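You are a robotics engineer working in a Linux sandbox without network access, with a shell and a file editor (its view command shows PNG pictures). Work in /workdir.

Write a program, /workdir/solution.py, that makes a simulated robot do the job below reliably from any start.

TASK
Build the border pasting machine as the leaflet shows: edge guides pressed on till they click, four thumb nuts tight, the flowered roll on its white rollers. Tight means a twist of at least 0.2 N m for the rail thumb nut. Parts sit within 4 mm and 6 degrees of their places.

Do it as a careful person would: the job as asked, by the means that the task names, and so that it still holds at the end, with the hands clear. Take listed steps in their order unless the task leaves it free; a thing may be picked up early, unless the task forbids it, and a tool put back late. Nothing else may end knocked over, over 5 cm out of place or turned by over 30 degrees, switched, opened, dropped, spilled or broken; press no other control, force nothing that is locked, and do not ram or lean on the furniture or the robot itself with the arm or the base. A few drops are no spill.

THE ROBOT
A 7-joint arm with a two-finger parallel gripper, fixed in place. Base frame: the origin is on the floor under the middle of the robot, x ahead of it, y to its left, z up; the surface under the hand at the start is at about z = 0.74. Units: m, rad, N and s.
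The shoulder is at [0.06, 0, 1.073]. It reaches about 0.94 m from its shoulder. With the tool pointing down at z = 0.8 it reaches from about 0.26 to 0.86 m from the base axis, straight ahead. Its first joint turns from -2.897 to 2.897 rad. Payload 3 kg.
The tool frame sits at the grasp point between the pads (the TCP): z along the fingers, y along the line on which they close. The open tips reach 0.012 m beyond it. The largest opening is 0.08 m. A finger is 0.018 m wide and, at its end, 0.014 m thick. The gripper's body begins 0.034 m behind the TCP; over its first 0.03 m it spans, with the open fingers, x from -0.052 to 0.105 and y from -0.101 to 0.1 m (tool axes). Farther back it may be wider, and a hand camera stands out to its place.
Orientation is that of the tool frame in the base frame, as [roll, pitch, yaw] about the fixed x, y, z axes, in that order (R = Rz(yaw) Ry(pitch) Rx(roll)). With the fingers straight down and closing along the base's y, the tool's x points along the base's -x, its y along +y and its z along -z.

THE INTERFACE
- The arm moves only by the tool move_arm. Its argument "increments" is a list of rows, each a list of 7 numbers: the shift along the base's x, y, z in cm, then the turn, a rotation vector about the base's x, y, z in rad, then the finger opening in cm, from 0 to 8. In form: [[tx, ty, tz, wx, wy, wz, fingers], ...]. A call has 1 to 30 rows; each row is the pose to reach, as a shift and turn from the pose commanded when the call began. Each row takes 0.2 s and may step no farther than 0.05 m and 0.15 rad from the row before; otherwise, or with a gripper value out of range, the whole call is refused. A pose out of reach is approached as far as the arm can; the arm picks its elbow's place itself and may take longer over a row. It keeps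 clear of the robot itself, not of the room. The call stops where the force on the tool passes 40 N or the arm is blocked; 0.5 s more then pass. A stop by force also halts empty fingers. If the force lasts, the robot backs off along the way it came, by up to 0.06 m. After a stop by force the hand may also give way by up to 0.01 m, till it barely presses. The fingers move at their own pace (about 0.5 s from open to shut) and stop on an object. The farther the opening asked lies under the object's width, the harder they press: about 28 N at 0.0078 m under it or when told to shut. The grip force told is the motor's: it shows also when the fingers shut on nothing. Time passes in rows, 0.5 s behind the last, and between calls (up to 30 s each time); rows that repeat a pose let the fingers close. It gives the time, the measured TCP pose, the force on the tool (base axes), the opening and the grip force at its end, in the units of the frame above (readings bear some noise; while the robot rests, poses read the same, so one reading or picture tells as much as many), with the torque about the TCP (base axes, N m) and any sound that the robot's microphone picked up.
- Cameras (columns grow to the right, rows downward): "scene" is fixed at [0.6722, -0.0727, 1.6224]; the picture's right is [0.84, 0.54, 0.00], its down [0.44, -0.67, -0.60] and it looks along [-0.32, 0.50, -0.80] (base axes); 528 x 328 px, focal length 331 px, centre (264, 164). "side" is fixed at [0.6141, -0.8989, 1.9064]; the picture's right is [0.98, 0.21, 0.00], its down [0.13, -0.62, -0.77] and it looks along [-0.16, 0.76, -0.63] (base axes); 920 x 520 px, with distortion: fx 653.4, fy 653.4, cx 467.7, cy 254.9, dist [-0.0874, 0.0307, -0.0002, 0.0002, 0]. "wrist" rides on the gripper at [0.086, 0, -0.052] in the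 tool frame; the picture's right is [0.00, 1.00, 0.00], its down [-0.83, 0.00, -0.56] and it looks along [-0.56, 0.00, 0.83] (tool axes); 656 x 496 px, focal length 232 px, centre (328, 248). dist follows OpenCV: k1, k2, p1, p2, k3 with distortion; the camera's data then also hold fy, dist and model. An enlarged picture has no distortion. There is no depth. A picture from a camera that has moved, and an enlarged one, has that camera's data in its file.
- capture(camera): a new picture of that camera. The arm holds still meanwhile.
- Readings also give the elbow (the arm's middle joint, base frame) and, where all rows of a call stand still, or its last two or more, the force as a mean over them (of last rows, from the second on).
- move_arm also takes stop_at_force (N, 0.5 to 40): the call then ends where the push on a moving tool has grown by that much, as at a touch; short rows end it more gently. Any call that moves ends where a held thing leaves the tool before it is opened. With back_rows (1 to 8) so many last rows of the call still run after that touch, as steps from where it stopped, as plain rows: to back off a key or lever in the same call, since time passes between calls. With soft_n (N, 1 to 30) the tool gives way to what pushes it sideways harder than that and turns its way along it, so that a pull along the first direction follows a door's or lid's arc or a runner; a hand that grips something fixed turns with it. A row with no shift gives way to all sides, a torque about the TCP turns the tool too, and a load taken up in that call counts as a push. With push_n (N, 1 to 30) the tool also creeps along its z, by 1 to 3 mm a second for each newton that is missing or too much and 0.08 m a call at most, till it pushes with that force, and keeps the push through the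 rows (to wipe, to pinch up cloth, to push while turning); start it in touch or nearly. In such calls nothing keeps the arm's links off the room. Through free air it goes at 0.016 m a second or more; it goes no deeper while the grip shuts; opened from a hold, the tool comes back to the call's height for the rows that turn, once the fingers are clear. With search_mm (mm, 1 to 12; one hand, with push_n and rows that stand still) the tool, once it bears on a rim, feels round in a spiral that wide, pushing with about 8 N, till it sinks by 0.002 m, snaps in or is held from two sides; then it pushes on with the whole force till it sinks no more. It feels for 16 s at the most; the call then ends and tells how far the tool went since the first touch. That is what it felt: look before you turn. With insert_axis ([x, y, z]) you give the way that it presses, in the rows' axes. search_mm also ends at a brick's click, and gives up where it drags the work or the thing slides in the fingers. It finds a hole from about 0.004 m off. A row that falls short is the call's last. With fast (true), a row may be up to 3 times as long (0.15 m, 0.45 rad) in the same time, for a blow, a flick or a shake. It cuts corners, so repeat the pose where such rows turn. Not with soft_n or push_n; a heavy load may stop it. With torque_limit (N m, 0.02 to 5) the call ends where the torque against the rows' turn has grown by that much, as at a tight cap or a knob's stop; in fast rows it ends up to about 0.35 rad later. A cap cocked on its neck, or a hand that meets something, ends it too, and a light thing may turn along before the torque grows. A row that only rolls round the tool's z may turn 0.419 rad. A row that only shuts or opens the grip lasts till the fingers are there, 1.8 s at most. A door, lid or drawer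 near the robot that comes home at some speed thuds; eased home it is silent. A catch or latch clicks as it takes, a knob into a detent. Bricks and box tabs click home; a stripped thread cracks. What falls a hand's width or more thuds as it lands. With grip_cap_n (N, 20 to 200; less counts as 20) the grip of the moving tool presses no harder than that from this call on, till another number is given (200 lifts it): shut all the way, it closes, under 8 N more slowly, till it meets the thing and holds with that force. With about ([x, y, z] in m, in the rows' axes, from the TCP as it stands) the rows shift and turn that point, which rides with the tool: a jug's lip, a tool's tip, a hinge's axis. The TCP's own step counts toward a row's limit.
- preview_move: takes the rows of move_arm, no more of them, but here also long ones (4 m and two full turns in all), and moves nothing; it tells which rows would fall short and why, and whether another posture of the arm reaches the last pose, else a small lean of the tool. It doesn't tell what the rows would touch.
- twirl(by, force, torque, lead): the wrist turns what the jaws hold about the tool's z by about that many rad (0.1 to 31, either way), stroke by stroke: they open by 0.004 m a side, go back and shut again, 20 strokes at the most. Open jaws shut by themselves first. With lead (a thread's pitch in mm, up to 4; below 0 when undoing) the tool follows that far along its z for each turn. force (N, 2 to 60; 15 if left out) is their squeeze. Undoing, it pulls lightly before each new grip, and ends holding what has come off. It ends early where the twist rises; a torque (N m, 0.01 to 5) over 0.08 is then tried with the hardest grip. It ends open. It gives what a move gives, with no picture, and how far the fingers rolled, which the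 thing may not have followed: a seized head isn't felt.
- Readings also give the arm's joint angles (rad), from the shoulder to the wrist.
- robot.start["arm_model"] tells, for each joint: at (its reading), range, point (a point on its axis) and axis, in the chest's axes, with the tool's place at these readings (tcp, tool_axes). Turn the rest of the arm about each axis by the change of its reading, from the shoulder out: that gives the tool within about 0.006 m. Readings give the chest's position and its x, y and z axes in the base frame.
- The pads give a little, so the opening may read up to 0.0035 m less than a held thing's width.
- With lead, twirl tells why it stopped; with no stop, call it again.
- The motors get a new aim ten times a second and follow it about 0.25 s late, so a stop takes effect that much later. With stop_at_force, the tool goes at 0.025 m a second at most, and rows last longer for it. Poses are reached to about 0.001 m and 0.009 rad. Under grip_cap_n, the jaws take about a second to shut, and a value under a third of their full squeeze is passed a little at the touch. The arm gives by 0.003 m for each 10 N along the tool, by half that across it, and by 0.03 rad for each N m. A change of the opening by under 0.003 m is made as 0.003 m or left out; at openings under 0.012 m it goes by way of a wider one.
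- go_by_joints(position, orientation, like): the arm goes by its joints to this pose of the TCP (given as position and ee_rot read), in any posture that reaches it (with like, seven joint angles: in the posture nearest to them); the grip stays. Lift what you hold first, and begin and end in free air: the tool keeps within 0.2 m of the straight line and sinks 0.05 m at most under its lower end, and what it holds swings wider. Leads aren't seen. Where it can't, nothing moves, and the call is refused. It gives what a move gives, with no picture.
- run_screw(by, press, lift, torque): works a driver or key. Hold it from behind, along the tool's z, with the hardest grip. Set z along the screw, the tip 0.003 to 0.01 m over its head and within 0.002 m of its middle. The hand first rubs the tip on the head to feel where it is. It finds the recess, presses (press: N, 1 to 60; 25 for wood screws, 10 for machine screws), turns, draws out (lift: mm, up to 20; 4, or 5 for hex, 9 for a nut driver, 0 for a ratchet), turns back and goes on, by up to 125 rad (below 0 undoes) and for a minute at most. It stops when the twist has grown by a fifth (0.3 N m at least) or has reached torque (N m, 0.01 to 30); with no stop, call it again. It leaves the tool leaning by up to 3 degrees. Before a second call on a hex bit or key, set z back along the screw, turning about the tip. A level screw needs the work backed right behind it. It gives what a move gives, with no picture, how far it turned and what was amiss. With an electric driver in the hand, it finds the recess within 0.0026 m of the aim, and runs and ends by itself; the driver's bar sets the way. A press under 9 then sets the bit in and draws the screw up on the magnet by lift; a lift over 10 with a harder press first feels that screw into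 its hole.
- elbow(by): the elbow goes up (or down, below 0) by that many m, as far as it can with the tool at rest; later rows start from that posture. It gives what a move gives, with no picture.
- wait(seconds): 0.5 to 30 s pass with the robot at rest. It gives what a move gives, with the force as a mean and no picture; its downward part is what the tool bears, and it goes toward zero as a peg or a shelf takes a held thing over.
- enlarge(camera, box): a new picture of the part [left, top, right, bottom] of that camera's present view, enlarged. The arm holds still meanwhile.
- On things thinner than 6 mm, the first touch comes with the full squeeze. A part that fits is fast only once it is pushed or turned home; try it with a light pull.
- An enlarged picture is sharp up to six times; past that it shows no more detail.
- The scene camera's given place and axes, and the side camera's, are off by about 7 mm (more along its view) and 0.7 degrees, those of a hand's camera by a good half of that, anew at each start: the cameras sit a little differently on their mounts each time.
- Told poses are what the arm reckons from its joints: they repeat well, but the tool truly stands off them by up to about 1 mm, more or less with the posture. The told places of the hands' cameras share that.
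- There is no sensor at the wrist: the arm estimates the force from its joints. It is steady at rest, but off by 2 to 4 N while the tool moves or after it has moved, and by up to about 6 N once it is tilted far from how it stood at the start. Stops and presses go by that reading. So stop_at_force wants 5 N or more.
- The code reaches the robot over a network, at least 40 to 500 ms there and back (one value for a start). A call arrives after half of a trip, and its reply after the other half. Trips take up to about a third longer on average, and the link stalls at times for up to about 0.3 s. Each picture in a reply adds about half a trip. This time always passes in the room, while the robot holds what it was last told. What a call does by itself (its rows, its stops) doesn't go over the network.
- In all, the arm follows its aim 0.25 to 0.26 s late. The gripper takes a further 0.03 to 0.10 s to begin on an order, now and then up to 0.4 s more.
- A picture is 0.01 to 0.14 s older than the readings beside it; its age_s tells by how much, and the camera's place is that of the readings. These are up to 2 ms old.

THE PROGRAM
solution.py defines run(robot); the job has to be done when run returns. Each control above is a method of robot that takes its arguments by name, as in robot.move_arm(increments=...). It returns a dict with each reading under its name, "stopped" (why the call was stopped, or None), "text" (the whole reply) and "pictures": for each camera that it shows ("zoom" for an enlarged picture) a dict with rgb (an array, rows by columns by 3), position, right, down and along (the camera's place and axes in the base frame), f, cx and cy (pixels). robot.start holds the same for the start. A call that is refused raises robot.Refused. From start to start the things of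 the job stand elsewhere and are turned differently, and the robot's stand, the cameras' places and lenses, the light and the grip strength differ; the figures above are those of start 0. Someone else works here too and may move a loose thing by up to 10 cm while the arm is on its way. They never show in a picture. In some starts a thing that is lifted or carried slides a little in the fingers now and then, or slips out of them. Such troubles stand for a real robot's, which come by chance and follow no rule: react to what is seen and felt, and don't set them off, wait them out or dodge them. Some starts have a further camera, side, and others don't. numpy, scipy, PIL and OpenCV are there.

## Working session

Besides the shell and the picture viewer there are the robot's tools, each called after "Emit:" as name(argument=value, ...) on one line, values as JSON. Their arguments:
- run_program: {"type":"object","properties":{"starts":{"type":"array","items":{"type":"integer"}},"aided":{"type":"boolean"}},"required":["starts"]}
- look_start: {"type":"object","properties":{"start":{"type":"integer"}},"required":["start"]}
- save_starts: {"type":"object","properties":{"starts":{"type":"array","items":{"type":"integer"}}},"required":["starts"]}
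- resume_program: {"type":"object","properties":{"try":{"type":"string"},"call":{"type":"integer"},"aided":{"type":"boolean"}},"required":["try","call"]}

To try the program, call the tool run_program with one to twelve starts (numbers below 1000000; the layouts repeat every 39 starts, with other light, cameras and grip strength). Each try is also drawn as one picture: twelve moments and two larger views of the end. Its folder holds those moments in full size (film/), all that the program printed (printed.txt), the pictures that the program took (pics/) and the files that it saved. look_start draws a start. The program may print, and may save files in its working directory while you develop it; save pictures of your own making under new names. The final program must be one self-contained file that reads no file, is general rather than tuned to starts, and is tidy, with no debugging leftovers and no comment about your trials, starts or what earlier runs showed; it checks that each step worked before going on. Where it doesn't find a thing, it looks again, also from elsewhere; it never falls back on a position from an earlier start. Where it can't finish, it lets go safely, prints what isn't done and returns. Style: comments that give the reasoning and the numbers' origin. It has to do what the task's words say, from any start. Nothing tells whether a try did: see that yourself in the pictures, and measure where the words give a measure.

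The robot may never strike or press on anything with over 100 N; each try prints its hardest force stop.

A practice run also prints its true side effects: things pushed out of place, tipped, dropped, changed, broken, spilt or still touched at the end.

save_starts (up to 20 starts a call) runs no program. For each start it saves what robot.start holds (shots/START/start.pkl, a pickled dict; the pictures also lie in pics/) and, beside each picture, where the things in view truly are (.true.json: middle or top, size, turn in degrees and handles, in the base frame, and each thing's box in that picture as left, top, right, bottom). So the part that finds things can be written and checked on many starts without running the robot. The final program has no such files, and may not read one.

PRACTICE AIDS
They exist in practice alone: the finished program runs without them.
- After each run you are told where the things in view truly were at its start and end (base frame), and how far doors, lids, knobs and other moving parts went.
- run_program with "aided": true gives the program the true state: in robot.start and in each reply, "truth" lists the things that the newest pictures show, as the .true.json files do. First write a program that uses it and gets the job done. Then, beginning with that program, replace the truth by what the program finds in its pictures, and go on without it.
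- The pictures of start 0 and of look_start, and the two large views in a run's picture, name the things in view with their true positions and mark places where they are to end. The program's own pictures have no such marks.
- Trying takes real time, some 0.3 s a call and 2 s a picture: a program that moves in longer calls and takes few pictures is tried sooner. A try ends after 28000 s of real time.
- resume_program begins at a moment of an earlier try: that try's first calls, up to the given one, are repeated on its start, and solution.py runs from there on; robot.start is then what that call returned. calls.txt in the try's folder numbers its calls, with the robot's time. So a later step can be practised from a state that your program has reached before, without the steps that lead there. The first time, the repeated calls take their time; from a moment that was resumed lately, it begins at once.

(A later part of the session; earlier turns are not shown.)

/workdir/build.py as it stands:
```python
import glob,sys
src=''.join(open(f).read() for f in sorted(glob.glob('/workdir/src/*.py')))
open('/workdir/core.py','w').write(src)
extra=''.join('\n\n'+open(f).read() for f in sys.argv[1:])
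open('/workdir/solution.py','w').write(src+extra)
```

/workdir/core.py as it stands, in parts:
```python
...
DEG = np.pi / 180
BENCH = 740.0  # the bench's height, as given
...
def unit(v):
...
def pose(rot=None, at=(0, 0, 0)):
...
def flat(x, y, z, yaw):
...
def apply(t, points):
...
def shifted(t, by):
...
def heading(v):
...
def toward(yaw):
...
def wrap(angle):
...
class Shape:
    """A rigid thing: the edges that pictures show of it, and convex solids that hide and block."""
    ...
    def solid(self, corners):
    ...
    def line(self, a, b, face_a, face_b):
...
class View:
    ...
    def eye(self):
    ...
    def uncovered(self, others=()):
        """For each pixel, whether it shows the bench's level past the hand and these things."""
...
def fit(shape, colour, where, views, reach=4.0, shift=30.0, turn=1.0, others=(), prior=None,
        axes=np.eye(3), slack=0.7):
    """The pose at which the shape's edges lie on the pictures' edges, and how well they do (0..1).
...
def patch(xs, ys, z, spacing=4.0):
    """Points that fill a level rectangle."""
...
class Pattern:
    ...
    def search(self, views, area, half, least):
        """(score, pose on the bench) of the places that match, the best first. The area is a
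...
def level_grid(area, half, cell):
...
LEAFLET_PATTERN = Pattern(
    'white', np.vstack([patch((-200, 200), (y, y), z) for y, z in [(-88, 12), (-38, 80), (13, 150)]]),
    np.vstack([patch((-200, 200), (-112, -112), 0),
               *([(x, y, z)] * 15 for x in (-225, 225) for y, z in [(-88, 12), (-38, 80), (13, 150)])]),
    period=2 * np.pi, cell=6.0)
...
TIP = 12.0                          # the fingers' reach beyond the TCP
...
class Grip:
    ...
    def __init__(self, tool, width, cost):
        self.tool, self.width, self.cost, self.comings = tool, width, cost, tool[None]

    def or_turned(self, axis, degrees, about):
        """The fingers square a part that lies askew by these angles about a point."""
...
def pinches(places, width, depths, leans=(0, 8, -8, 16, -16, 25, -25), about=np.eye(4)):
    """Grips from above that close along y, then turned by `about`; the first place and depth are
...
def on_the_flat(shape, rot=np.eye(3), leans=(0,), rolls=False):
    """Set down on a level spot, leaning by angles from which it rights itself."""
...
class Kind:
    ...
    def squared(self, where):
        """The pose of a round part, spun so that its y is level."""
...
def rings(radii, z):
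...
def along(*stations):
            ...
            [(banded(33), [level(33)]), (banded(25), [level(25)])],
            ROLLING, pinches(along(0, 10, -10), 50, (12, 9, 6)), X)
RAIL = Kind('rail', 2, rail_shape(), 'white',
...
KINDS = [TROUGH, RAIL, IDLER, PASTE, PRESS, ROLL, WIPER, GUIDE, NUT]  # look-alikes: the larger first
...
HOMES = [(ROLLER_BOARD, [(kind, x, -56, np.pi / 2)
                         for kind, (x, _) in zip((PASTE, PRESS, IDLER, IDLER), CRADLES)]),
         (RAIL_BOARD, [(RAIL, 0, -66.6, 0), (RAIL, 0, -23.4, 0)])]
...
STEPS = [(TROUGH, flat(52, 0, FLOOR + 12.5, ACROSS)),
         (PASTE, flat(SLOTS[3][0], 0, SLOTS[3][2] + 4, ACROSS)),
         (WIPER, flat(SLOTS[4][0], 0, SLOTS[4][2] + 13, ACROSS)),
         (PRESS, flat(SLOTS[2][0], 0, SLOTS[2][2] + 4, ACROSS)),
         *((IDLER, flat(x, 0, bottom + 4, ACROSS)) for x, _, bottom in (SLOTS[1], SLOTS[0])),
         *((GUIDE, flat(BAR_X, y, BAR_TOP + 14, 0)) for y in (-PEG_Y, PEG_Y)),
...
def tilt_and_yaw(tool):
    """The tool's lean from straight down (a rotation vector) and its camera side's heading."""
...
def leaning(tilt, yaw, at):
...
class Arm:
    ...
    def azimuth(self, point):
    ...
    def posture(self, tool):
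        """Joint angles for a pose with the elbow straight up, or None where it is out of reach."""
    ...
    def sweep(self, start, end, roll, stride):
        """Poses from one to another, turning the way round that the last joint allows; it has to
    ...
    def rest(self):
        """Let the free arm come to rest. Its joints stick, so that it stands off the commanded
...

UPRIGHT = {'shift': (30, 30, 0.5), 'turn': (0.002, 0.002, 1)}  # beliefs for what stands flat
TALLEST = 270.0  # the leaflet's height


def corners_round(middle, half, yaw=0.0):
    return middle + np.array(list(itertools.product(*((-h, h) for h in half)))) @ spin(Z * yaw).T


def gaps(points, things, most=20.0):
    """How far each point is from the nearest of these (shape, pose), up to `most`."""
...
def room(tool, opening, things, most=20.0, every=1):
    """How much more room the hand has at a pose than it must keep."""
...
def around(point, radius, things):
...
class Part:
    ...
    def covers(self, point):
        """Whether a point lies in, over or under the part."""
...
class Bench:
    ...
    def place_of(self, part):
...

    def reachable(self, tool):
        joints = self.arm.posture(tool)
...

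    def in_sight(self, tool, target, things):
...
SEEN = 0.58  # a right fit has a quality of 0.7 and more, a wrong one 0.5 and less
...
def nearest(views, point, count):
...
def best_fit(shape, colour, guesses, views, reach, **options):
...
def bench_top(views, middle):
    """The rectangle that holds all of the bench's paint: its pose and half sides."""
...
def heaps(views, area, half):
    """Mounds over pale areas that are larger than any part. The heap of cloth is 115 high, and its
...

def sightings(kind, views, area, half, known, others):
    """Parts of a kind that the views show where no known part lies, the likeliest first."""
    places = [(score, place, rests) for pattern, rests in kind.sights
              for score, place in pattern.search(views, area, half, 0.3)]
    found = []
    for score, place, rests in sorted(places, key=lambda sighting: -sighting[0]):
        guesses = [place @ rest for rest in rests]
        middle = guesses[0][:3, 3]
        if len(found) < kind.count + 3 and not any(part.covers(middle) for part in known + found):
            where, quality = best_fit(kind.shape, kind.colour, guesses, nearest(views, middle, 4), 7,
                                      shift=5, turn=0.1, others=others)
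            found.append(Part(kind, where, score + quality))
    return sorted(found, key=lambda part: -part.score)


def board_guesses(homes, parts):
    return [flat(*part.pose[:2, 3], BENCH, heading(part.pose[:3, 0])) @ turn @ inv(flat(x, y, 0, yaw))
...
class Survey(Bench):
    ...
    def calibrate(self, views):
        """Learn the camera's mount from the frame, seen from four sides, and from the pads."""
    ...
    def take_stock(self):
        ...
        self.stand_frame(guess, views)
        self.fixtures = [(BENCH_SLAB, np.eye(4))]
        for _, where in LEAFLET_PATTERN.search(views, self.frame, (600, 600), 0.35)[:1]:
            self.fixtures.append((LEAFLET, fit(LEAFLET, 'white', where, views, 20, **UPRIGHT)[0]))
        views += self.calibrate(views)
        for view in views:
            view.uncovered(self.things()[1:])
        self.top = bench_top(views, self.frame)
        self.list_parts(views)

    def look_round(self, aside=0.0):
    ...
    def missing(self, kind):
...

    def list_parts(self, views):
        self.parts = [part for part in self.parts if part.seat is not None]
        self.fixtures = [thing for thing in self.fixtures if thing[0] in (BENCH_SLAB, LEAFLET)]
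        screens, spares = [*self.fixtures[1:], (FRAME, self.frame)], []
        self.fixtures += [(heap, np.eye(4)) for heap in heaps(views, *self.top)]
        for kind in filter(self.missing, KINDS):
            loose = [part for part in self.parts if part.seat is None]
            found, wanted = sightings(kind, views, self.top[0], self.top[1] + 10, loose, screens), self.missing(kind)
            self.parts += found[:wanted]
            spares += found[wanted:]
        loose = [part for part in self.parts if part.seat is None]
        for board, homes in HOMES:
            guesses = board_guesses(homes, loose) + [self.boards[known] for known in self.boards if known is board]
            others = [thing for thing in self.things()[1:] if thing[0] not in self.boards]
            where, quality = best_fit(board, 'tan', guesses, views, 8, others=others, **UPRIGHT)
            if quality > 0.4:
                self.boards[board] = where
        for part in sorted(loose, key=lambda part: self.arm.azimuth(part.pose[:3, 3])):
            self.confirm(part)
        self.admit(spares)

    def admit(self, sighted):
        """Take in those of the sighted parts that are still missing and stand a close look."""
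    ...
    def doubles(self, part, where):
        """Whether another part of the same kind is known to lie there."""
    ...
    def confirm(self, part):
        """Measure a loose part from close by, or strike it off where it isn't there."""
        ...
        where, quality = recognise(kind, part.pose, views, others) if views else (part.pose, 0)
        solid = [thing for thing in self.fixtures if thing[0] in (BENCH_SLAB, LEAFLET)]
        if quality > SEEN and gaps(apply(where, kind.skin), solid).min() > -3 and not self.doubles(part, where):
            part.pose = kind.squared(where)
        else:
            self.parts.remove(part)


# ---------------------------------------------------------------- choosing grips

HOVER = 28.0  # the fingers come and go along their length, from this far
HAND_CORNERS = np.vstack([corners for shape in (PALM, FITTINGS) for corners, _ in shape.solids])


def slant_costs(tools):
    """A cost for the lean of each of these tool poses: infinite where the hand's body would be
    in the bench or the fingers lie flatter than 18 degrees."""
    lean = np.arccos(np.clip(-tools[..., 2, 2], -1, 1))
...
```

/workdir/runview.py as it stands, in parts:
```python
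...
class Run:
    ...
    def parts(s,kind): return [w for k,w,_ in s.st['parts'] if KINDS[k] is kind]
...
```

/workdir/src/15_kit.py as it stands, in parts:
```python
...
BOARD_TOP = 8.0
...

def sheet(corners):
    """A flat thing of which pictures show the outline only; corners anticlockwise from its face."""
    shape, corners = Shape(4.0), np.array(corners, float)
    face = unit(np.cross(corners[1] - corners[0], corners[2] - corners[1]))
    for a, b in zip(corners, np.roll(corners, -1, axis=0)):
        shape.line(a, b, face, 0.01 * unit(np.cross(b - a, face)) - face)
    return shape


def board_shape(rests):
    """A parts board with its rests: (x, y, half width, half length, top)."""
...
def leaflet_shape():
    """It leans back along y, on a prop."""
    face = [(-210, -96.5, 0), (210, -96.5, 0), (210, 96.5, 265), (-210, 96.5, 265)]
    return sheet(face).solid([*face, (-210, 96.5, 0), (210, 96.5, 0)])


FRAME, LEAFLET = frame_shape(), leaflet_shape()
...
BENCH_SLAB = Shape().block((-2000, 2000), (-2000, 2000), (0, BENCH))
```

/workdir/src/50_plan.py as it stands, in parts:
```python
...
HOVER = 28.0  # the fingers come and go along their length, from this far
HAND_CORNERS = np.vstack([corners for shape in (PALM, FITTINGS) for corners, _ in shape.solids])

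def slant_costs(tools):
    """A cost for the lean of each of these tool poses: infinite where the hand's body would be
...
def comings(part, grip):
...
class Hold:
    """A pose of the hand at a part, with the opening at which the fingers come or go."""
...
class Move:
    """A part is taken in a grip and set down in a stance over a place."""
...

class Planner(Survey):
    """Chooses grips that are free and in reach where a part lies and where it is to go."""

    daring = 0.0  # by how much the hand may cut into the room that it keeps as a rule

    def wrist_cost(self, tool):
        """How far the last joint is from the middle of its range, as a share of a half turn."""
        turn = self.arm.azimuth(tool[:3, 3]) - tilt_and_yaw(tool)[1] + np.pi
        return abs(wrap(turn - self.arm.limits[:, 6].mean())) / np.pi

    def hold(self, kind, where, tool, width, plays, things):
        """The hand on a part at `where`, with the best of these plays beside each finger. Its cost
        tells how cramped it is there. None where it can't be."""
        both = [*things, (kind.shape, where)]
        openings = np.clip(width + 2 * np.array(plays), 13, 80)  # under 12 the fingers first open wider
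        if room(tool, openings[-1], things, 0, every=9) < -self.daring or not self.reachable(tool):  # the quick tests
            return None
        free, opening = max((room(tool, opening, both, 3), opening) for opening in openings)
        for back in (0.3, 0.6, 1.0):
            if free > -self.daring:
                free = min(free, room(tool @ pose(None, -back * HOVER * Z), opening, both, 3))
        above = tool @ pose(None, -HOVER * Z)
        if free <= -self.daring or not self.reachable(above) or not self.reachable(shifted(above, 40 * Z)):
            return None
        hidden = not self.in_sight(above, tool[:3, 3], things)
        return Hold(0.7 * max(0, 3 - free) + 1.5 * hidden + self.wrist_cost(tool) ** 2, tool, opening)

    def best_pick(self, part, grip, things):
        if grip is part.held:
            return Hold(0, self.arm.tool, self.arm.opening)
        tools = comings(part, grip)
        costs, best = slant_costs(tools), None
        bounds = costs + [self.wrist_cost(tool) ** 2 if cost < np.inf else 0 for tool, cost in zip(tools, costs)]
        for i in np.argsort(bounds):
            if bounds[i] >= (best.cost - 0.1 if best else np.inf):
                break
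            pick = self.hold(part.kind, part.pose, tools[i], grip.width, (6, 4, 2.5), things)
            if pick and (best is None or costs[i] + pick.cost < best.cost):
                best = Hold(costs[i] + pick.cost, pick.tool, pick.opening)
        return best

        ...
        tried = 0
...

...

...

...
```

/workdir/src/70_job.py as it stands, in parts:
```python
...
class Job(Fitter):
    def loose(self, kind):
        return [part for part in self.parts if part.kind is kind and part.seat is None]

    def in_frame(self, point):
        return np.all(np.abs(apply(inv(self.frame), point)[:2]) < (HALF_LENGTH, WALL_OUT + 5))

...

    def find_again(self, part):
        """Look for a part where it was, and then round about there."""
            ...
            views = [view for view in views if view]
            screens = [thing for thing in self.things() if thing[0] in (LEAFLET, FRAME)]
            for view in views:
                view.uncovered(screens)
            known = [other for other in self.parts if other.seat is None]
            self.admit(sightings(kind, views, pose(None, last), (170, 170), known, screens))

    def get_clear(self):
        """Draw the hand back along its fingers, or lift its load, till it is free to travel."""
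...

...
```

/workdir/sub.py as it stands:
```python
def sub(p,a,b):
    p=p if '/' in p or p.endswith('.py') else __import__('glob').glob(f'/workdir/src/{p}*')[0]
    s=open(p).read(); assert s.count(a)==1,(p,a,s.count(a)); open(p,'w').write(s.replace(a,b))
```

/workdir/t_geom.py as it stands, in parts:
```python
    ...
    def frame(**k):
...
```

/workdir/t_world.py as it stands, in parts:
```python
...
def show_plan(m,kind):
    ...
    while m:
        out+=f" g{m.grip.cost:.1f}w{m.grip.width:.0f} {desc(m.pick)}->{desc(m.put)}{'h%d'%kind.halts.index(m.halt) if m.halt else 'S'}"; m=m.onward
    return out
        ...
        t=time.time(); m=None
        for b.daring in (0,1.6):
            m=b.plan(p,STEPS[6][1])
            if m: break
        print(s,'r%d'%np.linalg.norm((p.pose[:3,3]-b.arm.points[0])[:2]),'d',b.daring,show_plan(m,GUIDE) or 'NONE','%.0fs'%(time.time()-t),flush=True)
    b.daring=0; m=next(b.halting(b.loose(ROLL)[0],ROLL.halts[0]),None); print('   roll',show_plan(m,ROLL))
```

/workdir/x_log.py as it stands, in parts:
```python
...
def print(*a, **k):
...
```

```bash
cd /workdir; python - <<'E'
from sub import sub
sub('15','''def sheet(corners):
    """A flat thing of which pictures show the outline only; corners anticlockwise from its face."""
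    shape, corners = Shape(4.0), np.array(corners, float)
    face = unit(np.cross(corners[1] - corners[0], corners[2] - corners[1]))
    for a, b in zip(corners, np.roll(corners, -1, axis=0)):
        shape.line(a, b, face, 0.01 * unit(np.cross(b - a, face)) - face)
    return shape


''','')
sub('15','''    """It leans back along y, on a prop."""
    face = [(-210, -96.5, 0), (210, -96.5, 0), (210, 96.5, 265), (-210, 96.5, 265)]
    return sheet(face).solid([*face, (-210, 96.5, 0), (210, 96.5, 0)])
''','''    """A sheet that leans back along y, on a prop."""
    shape, corners = Shape(4.0), np.array([(-210, -96.5, 0), (210, -96.5, 0), (210, 96.5, 265), (-210, 96.5, 265)])
    face = unit(np.cross(X, corners[2] - corners[1]))
    for a, b in zip(corners, np.roll(corners, -1, axis=0)):
        shape.line(a, b, face, 0.01 * unit(np.cross(b - a, face)) - face)
    return shape.solid([*corners, (-210, 96.5, 0), (210, 96.5, 0)])
''')
sub('28','''        self.tool, self.width, self.cost, self.comings = tool, width, cost, tool[None]
''','''        self.tool, self.width, self.cost, self.comings = tool, width, cost, tool[None]
        self.imprint, self.troubles = None, 0  # these are kept for the grip that the hand has
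''')
sub('28',"ROLLING, pinches(along(0, 10, -10), 50, (12, 9, 6)), X)","ROLLING, pinches(along(0, 10, -10), 50, (12, 9, 6)), X, pinches(along(22, -22, 32, -32), 50, (9, 6)))")
sub('40',"""UPRIGHT = {'shift': (30, 30, 0.5), 'turn': (0.002, 0.002, 1)}  # beliefs for what stands flat
""","""UPRIGHT = {'shift': (30, 30, 0.15), 'turn': (0.001, 0.001, 1)}  # beliefs for what stands flat
NUDGED = {'shift': (3, 3, 0.15), 'turn': (0.001, 0.001, 0.015)}   # and for what is known to stand there
""")
sub('40','''def corners_round(''','''def standing(where):
    return flat(*where[:2, 3], BENCH, heading(where[:3, 0]))


def corners_round(''')
sub('40','''    def reachable(self, tool):''','''    def distance_out(self, points):
        return np.linalg.norm((points - self.arm.points[0])[..., :2], axis=-1)

    def reachable(self, tool):''')
# ---- stock
sub('45','''def sightings(kind, views, area, half, known, others):
    """Parts of a kind that the views show where no known part lies, the likeliest first."""
    places = [(score, place, rests) for pattern, rests in kind.sights
              for score, place in pattern.search(views, area, half, 0.3)]
    found = []
    for score, place, rests in sorted(places, key=lambda sighting: -sighting[0]):
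        guesses = [place @ rest for rest in rests]
        middle = guesses[0][:3, 3]
        if len(found) < kind.count + 3 and not any(part.covers(middle) for part in known + found):
            where, quality = best_fit(kind.shape, kind.colour, guesses, nearest(views, middle, 4), 7,
                                      shift=5, turn=0.1, others=others)
            found.append(Part(kind, where, score + quality))
    return sorted(found, key=lambda part: -part.score)


''','')
sub('45','''        self.fixtures = [(BENCH_SLAB, np.eye(4))]
        for _, where in LEAFLET_PATTERN.search(views, self.frame, (600, 600), 0.35)[:1]:
            self.fixtures.append((LEAFLET, fit(LEAFLET, 'white', where, views, 20, **UPRIGHT)[0]))
        views += self.calibrate(views)
        for view in views:
            view.uncovered(self.things()[1:])
        self.top = bench_top(views, self.frame)
        self.list_parts(views)
''','''        self.find_leaflet(views)
        views += self.calibrate(views)
        self.find_leaflet(views)
        self.top = bench_top(self.screened(views), self.frame)
        self.list_parts(views)

    def find_leaflet(self, views):
        self.fixtures = [(BENCH_SLAB, np.eye(4))]
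        for _, where in LEAFLET_PATTERN.search(views, self.frame, (600, 600), 0.35)[:1]:
            self.fixtures.append((LEAFLET, fit(LEAFLET, 'white', where, views, 20, **UPRIGHT)[0]))

    def screens(self):
        return [thing for thing in self.things() if thing[0] in (LEAFLET, FRAME)]

    def screened(self, views):
        """The views, told what the leaflet and the frame hide in them."""
        for view in views:
            view.uncovered(self.screens())
        return views
''')
sub('45','''        screens = [thing for thing in self.things() if thing[0] in (LEAFLET, FRAME)]
        for view in views:
            view.uncovered(screens)
        self.list_parts(views)
''','''        self.list_parts(self.screened(views))
''')
sub('45','''    def list_parts(self, views):
        self.parts = [part for part in self.parts if part.seat is not None]
        self.fixtures = [thing for thing in self.fixtures if thing[0] in (BENCH_SLAB, LEAFLET)]
        screens, spares = [*self.fixtures[1:], (FRAME, self.frame)], []
        self.fixtures += [(heap, np.eye(4)) for heap in heaps(views, *self.top)]
        for kind in filter(self.missing, KINDS):
            loose = [part for part in self.parts if part.seat is None]
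            found, wanted = sightings(kind, views, self.top[0], self.top[1] + 10, loose, screens), self.missing(kind)
            self.parts += found[:wanted]
            spares += found[wanted:]
        loose = [part for part in self.parts if part.seat is None]
        for board, homes in HOMES:
            guesses = board_guesses(homes, loose) + [self.boards[known] for known in self.boards if known is board]
            others = [thing for thing in self.things()[1:] if thing[0] not in self.boards]
            where, quality = best_fit(board, 'tan', guesses, views, 8, others=others, **UPRIGHT)
            if quality > 0.4:
                self.boards[board] = where
        for part in sorted(loose, key=lambda part: self.arm.azimuth(part.pose[:3, 3])):
            self.confirm(part)
        self.admit(spares)
''','''    def loose(self, kind=None):
        return [part for part in self.parts if part.seat is None and kind in (None, part.kind)]

    def possible(self, kind, where):
        """Whether a part can be there: within the arm's 940 mm, and neither in the bench nor in
        the leaflet, whose margin looks like a long, pale part."""
        skin, leaflet = apply(where, kind.skin), [thing for thing in self.fixtures if thing[0] is LEAFLET]
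        return (self.distance_out(where[:3, 3]) < 940 and skin[:, 2].min() > BENCH - 6
                and np.median(gaps(skin, leaflet, 40)) > (25 if kind.colour == 'white' else 0))

    def sightings(self, kind, views, area, half):
        """Parts of a kind that the views show where no known part lies, the likeliest first."""
        places = [(score, place, rests) for pattern, rests in kind.sights
                  for score, place in pattern.search(views, area, half, 0.3)]
        found = []
        for score, place, rests in sorted(places, key=lambda sighting: -sighting[0]):
            guesses = [place @ rest for rest in rests]
            middle = guesses[0][:3, 3]
            if (len(found) < kind.count + 3 and self.possible(kind, guesses[0])
                    and not any(part.covers(middle) for part in self.loose() + found)):
                where, quality = best_fit(kind.shape, kind.colour, guesses, nearest(views, middle, 4), 7,
                                          shift=5, turn=0.1, others=self.screens())
                found.append(Part(kind, where, score + quality))
        return sorted(found, key=lambda part: -part.score)

    def fit_board(self, board, guesses, views, **beliefs):
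        others = [thing for thing in self.things()[1:] if thing[0] not in self.boards]
        where, quality = best_fit(board, 'tan', guesses, views, 8, others=others, **beliefs)
        if quality > SEEN:
            self.boards[board] = standing(where)

    def list_parts(self, views):
        self.parts, spares = [part for part in self.parts if part.seat is not None], []
        self.fixtures = [thing for thing in self.fixtures if thing[0] in (BENCH_SLAB, LEAFLET)]
        self.fixtures += [(heap, np.eye(4)) for heap in heaps(views, *self.top)]
        for kind in filter(self.missing, KINDS):
            found, wanted = self.sightings(kind, views, self.top[0], self.top[1] + 10), self.missing(kind)
            self.parts += found[:wanted]
            spares += found[wanted:]
        for board, homes in HOMES:
            last = [self.boards[board]] if board in self.boards else []
            self.fit_board(board, board_guesses(homes, self.loose()) + last, views, **UPRIGHT)
        for part in sorted(self.loose(), key=lambda part: self.arm.azimuth(part.pose[:3, 3])):
            self.confirm(part)
        self.admit(spares)
''')
sub('45','''        solid = [thing for thing in self.fixtures if thing[0] in (BENCH_SLAB, LEAFLET)]
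        if quality > SEEN and gaps(apply(where, kind.skin), solid).min() > -3 and not self.doubles(part, where):
''','''        if quality > SEEN and self.possible(kind, where) and not self.doubles(part, where):
''')
sub('45','''            self.parts.remove(part)
''','''            self.parts.remove(part)

    def find_again(self, part):
        """Look for a part where it was, and then round about there."""
        kind, last = part.kind, part.pose[:3, 3]
        self.confirm(part)
        if self.missing(kind):
            views = [self.view(np.r_[last[:2], BENCH], [330, 430], (190, 190, 0), turns)
                     for turns in [(-50, -20, 0), (50, 80, 20)]]
            views = self.screened([view for view in views if view])
            self.admit(self.sightings(kind, views, pose(None, last), (170, 170)))
''')
import re
s=open('src/70_job.py').read()
a=s.index('    def find_again(self'); b=s.index('    def get_clear'); s=s[:a]+s[b:]
a=s.index('    def loose(self'); b=s.index('    def in_frame'); s=s[:a]+s[b:]
open('src/70_job.py','w').write(s)

# ---- plan
s=open('src/50_plan.py').read()
a=s.index('class Planner'); s=s[:a]+'''class Planner(Survey):
    """Chooses grips that are free and in reach where a part lies and where it is to go."""

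    daring = 0.0  # by how much the hand may cut into the room that it keeps as a rule
    failed = ()   # poses of the tool at which the fingers met something unseen or got no hold

    def wrist_cost(self, tool):
        """How far the last joint is from the middle of its range, as a share of a half turn."""
        turn = self.arm.azimuth(tool[:3, 3]) - tilt_and_yaw(tool)[1] + np.pi
        return abs(wrap(turn - self.arm.limits[:, 6].mean())) / np.pi

    def hold(self, thing, tool, width, plays, things):
        """The hand on a (shape, pose), with the best of these plays beside each finger. Its cost
        tells how cramped it is there. None where it can't be."""
        both = [*things, thing]
        openings = np.clip(width + 2 * np.array(plays), 13, 80)  # under 12 the fingers first open wider
        if room(tool, openings[-1], things, 0, every=9) < -self.daring or not self.reachable(tool):  # the quick tests
            return None
        free, opening = max((room(tool, opening, both, 3), opening) for opening in openings)
        for back in (0.3, 0.6, 1.0):
            if free > -self.daring:
                free = min(free, room(tool @ pose(None, -back * HOVER * Z), opening, both, 3))
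        above = tool @ pose(None, -HOVER * Z)
        if free <= -self.daring or not self.reachable(above) or not self.reachable(shifted(above, 40 * Z)):
            return None
        hidden = not self.in_sight(above, tool[:3, 3], things)
        return Hold(0.7 * max(0, 3 - free) + 1.5 * hidden + self.wrist_cost(tool) ** 2, tool, opening)

    def best_pick(self, part, grip, things):
        if grip is part.held:
            return Hold(0, self.arm.tool, self.arm.opening)
        tools = comings(part, grip)
        costs, best = slant_costs(tools), None
        for failed in self.failed:  # a grip within 12 mm and 25 degrees of one that failed comes last
            costs += 6 * ((np.linalg.norm(tools[:, :3, 3] - failed[:3, 3], axis=1) < 12)
                          & (np.abs(tools[:, :3, 1] @ failed[:3, 1]) > 0.9) & (tools[:, :3, 2] @ failed[:3, 2] > 0.9))
        bounds = costs + [self.wrist_cost(tool) ** 2 if cost < np.inf else 0 for tool, cost in zip(tools, costs)]
        for i in np.argsort(bounds):
            if bounds[i] >= (best.cost - 0.1 if best else np.inf):
                break
            pick = self.hold((part.kind.shape, part.pose), tools[i], grip.width, (6, 4, 2.5), things)
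            if pick and (best is None or costs[i] + pick.cost < best.cost):
                best = Hold(costs[i] + pick.cost, pick.tool, pick.opening)
        return best

    def best_move(self, part, grips, stances, places, picks):
        """The best move that sets a part down at one of the (cost, pose) places, in one of the
        (cost, pose) stances over it. `picks` keeps what is found out about each grip."""
        kind, things = part.kind, self.things(part)
        near = around(part.pose[:3, 3], 300, things)
        highest = max((place for _, place in places), key=lambda place: place[2, 3])
        options, best, tried = [], None, 0
        for grip in grips:
            least = 0 if grip is part.held else grip.cost + slant_costs(comings(part, grip)).min()
            for cost, stance in stances:
                costs = cost + slant_costs(highest @ stance @ kind.twins @ grip.tool)
                options += [(least + more, more, grip, stance @ twin)
                            for more, twin in zip(costs, kind.twins) if least + more < np.inf]
        for bound, more, grip, stance in sorted(options, key=lambda option: option[0]):
            if best and best.cost <= bound + 0.1 or tried > (300 if best else 4000):  # 4000 take half a minute
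                break
            if grip not in picks:
                picks[grip] = self.best_pick(part, grip, near)
            if picks[grip] is None:
                continue
            for cost, place in sorted(places, key=lambda p: p[0] + self.wrist_cost(p[1] @ stance @ grip.tool)):
                tried += 1
                put = self.hold((kind.shape, place @ stance), place @ stance @ grip.tool, grip.width, (4, 2.5), things)
                if put:
                    cost += grip.cost + picks[grip].cost + more + put.cost
                    if best is None or cost < best.cost:
                        best = Move(cost, grip, picks[grip], put, place, stance)
                    break
        return best

    def open_spots(self, part, halt):
        """(cost, pose) on the bench and the boards where there is most room for a part to rest."""
        things, boards, (area, half) = self.things(part), self.boards.items(), self.top
        sides = np.abs(apply(halt.rest, part.kind.skin)[:, :2]).max(0) + 10
        footing = patch(*zip(-sides, sides), 0, 8)
        elbow_room = np.vstack([rings((30, 50, 75, 100), 15), rings((80, 115), 55)])  # the fingers' and the body's

        def raised(points):
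            return gaps(np.c_[points[:, :2], np.full(len(points), BENCH + BOARD_TOP / 2)], boards, 1) < 0

        def bears(place):
            points = apply(place, footing)
            return raised(points).all() == raised(points).any() and gaps(points + 6 * Z, things).min() > 5

        grid = level_grid(area, half - 60, 20).reshape(-1, 2)
        spots = np.c_[grid, BENCH + BOARD_TOP * raised(grid)]
        spots = spots[np.abs(self.distance_out(spots) - 550) < 190]
        costs = [8 * (gaps(spot + elbow_room, things) < 6).mean() + abs(self.distance_out(spot) - 570) / 100
                 + np.linalg.norm(spot - part.pose[:3, 3]) / 600 for spot in spots]
        found = []
        for cost, spot in sorted(zip(costs, spots), key=lambda pair: pair[0]):
            if len(found) < 50 and all(np.linalg.norm(spot - place[:3, 3]) > 55 for _, place in found):
                # The hand stands a part up most easily when its top lies toward the robot.
                outward = toward(self.arm.azimuth(spot))
                found += [(cost + halt.rolls * (1 + place[:3, :3] @ halt.rest[:3, 2] @ outward), place)
                          for yaw in range(0, 360, 45) for place in [flat(*spot, yaw * DEG)] if bears(place)]
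        return found

    def turn_about(self, part, move):
        """The open hand's way from a part that it has laid on its side to the grip of the next move:
        upright, with the tips 4 over the ground, and round it. None where that isn't free."""
        first, last = move.put.tool, move.onward.pick.tool
        low = (move.place @ move.stance)[:3, 3] + (TIP + 4 - part.kind.half[0]) * Z
        ends = [leaning(0 * Z, tilt_and_yaw(tool)[1], low) for tool in (first, last)]
        roll = self.arm.posture(last)[6] - self.arm.posture(first)[6]
        way, things = self.arm.sweep(*ends, roll, 30), around(low, 250, self.things(part))
        return way if all(room(tool, WIDE, things) > 1 for tool in [shifted(first, 6 * Z), *way]) else None

    def plan(self, part, seat, depth=None):
        """The next move toward a seat in the frame. A part that can't go there in one grip is
        first set down in the nearest of its halfway stances that it can be brought to."""
        kind, picks = part.kind, {}
        grips = [part.held] if part.held else kind.grips
        move = self.best_move(part, grips, kind.seatings, [(0, self.frame @ seat)], picks)
        for level, halt in enumerate(kind.halts[:depth]):
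            move = move or self.plan_halt(part, halt, picks, lambda: self.plan(part, seat, level))
        return move

    def plan_aside(self, part, halts=None):
        """A move that leaves a part at rest on an open spot, if need be turned just as it is."""
        kind, picks, move = part.kind, {}, None
        as_it_is = on_the_flat(kind.shape, self.place_of(part)[:3, :3])
        for halt in halts or [*(halt for halt in kind.halts if not halt.places), as_it_is]:
            onward = (lambda: self.plan_aside(part, kind.halts[:1])) if halt.rolls else None
            move = move or self.plan_halt(part, halt, picks, onward)
        return move

    def plan_halt(self, part, halt, picks, onward):
        """A move that brings a part to a halt from which `onward`, if given, finds a next move."""
        kind, was, held = part.kind, part.pose, part.held
        places = [(0, self.frame @ place) for place in halt.places] or self.open_spots(part, halt)
        grips = [held] if held else kind.grips + kind.turning_grips
        for _ in range(12):
            move = self.best_move(part, grips, halt.stances, places, picks) if places else None
            if move is None:
                break
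            move.halt = halt
            if onward is None:
                return move
            part.pose, part.held = kind.squared(move.place @ halt.rest), None
            move.onward = onward()
            part.pose, part.held = was, held
            if move.onward and (not halt.rolls or self.turn_about(part, move)):
                return move
            places = [(cost, place) for cost, place in places if place is not move.place]
        return None

    def make_way(self, part):
        """A neighbour that keeps the fingers from a part, and the move that takes it away."""
        def can_be_taken(without):
            gone = [other.pose for other in without]
            things = [thing for thing in around(middle, 300, self.things(part)) if not any(thing[1] is p for p in gone)]
            return any(self.best_pick(part, grip, things) for grip in part.kind.grips + part.kind.turning_grips)

        def gap(other):
            return gaps(middle[None], [(other.kind.shape, other.pose)], 200)[0]

        middle = part.pose[:3, 3]
        neighbours = sorted((other for other in self.loose() if other is not part and gap(other) < 130), key=gap)
        if can_be_taken(neighbours) and not can_be_taken([]):
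            for other in [other for other in neighbours if can_be_taken([other])] + neighbours:
                move = self.plan_aside(other)
                if move:
                    return other, move
        return None
'''
s=s.replace('''HAND_CORNERS =''','''WIDE = 58.0   # the opening that turns round a lying guide with room for it to roll
HAND_CORNERS =''')
open('src/50_plan.py','w').write(s)
E
python build.py; sed -i 's/m=next(b.halting(b.loose(ROLL)\[0\],ROLL.halts\[0\]),None); print/m=b.plan_aside(b.loose(ROLL)[0]); print/' t_world.py; python - <<'E'
s=open('/workdir/t_world.py').read()
s=s.replace("""        for b.daring in (0,1.6):
            m=b.plan(p,STEPS[6][1])
            if m: break
""","""        for b.daring in (0,1.6):
            m=b.plan(p,STEPS[6][1])
            if m: break
            o=b.make_way(p)
            if o:
                print('   away:',o[0].kind.name,show_plan(o[1],o[0].kind)); was=o[0].pose; o[0].pose=o[1].place@o[1].stance; m=b.plan(p,STEPS[6][1]); o[0].pose=was
                if m: break
""").replace("    b.daring=0; m=b.plan_aside","    #").replace("{'h%d'%kind.halts.index(m.halt) if m.halt else 'S'}","{('h%d'%kind.halts.index(m.halt) if m.halt in kind.halts else 'as') if m.halt else 'S'}").replace("m=m.onward","m=m.onward if m.onward and m.onward.halt else None")
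open('/workdir/t_world.py','w').write(s)
E
(python t_world.py 1 2 3 7 9 10 4 > a.txt 2>&1 &  python t_world.py 14 17 21 34 35 5 6 > b.txt 2>&1; wait); cat a.txt b.txt
```

```text
1 r656 d 1.6  g2.0w15 [5.6 x-10 y-21 o20]->[2.9 x0 y60 o23]h0 18s
1 r825 d 1.6  g2.0w15 [5.1 x10 y-20 o20]->[2.8 x0 y60 o23]h0 22s
2 r786 d 0  g1.0w15 [4.1 x0 y-22 o20]->[0.4 x0 y55 o23]h0 2s
2 r779 d 1.6  g2.1w15 [2.5 x0 y1 o27]->[1.3 x0 y0 o20]h1 g0.0w15 [5.6 x0 y-20 o20]->[0.5 x0 y55 o23]h0 30s
3 r790 d 0  g2.0w15 [3.5 x0 y-21 o20]->[2.1 x-8 y62 o23]h0 1s
   away: flowered roll  g0.0w50 [1.7 x-15 y0 o62]->[0.2 x0 y0 o58]h0
   away: flowered roll  g0.0w50 [1.7 x-15 y0 o62]->[0.2 x0 y0 o58]h0
3 r837 d 1.6 NONE 41s
7 r770 d 0  g1.0w15 [0.1 x0 y1 o27]->[0.3 x0 y0 o23]h1 g1.0w15 [4.2 x0 y-20 o20]->[0.0 x0 y55 o23]h0 13s
   away: flowered roll  g0.0w50 [1.2 x-10 y0 o62]->[0.0 x0 y0 o58]h0
7 r862 d 0  g4.1w28 [3.1 x0 y-20 o36]->[0.4 x0 y0 o36]h1 g2.4w15 [1.9 x0 y-10 o23]->[0.4 x0 y65 o23]h0 22s
9 r500 d 1.6  g3.4w15 [4.3 x10 y-10 o20]->[0.3 x0 y-10 o23]h1 g2.4w15 [1.9 x0 y-10 o23]->[0.3 x3 y65 o23]h0 12s
   away: flowered roll  g0.0w50 [0.2 x0 y0 o62]->[0.0 x0 y0 o58]h0
9 r817 d 0  g2.0w15 [2.2 x10 y1 o20]->[0.3 x0 y0 o23]h1 g2.4w15 [1.9 x0 y-10 o23]->[0.3 x3 y65 o23]h0 20s
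10 r800 d 0  g1.0w15 [3.6 x0 y-21 o27]->[0.0 x0 y55 o23]h0 1s
10 r818 d 0  g5.8w28 [3.1 x0 y-10 o40]->[0.4 x0 y0 o36]h1 g2.0w15 [6.0 x0 y40 o20]->[0.0 x0 y-40 o23]h0 22s
4 r632 d 0  g2.0w15 [5.8 x0 y40 o20]->[0.1 x2 y-40 o23]h0 1s
4 r748 d 0  g3.1w15 [0.6 x0 y-1 o27]->[0.5 x0 y0 o23]h1 g1.0w15 [3.3 x0 y-20 o20]->[0.9 x0 y60 o23]h0 8s
14 r760 d 0  g0.0w15 [1.5 x0 y1 o23]->[1.0 x0 y55 o23]h0 2s
14 r822 d 1.6  g1.0w15 [5.4 x0 y-31 o20]->[0.1 x0 y55 o23]h0 18s
17 r770 d 0  g2.4w15 [1.8 x0 y-11 o23]->[2.2 x0 y65 o23]h0 1s
17 r640 d 0  g2.7w15 [3.7 x8 y3 o20]->[1.0 x0 y-30 o23]h1 g1.0w15 [3.7 x0 y-20 o20]->[0.0 x0 y55 o23]h0 3s
21 r827 d 0  g2.0w15 [2.1 x10 y0 o20]->[0.0 x0 y0 o23]h1 g1.0w15 [3.5 x0 y-20 o20]->[0.0 x0 y55 o23]h0 16s
21 r796 d 0  g2.4w15 [3.1 x0 y11 o27]->[0.6 x0 y10 o23]h1 g3.4w15 [4.2 x0 y30 o20]->[1.2 x-6 y-46 o23]h0 3s
34 r812 d 0  g0.7w28 [3.1 x-1 y10 o33]->[0.9 x0 y0 o36]h1 g3.4w15 [1.0 x0 y-10 o27]->[0.3 x3 y65 o23]h0 4s
34 r790 d 0  g1.0w15 [0.3 x0 y-1 o27]->[0.0 x0 y0 o23]h1 g3.4w15 [1.0 x0 y-10 o27]->[0.3 x3 y65 o23]h0 2s
35 r692 d 0  g1.0w15 [4.0 x0 y-21 o20]->[0.0 x0 y55 o23]h0 1s
35 r816 d 0  g2.0w15 [3.1 x-10 y-9 o27]->[0.1 x0 y-10 o23]h1 g2.0w15 [6.1 x0 y40 o20]->[0.1 x0 y-40 o23]h0 8s
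5 r695 d 0  g1.0w28 [0.3 x-1 y0 o40]->[0.4 x0 y0 o36]h1 g3.4w15 [3.5 x-10 y-10 o20]->[0.4 x0 y65 o23]h0 17s
5 r709 d 0  g1.7w28 [2.5 x-1 y-10 o36]->[0.4 x0 y0 o36]h1 g3.4w15 [3.5 x-10 y-10 o20]->[0.4 x0 y65 o23]h0 13s
6 r697 d 0  g2.7w15 [2.0 x0 y1 o20]->[0.1 x0 y-20 o23]h1 g1.0w15 [3.4 x0 y-20 o23]->[0.5 x0 y55 o23]h0 15s
6 r782 d 0  g4.1w15 [0.5 x0 y0 o23]->[0.1 x0 y-20 o23]h1 g1.0w15 [3.4 x0 y-20 o23]->[0.5 x0 y55 o23]h0 17s
```

```bash
cd /workdir && ls src && wc -l src/*
```

```text
00_head.py
10_shapes.py
15_kit.py
18_colour.py
20_vision.py
25_search.py
28_kinds.py
30_arm.py
35_camera.py
40_bench.py
45_stock.py
50_plan.py
60_handle.py
70_job.py
    99 src/00_head.py
   145 src/10_shapes.py
   127 src/15_kit.py
    37 src/18_colour.py
   185 src/20_vision.py
    74 src/25_search.py
   199 src/28_kinds.py
   154 src/30_arm.py
    87 src/35_camera.py
   139 src/40_bench.py
   237 src/45_stock.py
   206 src/50_plan.py
   163 src/60_handle.py
   214 src/70_job.py
  2066 total
```

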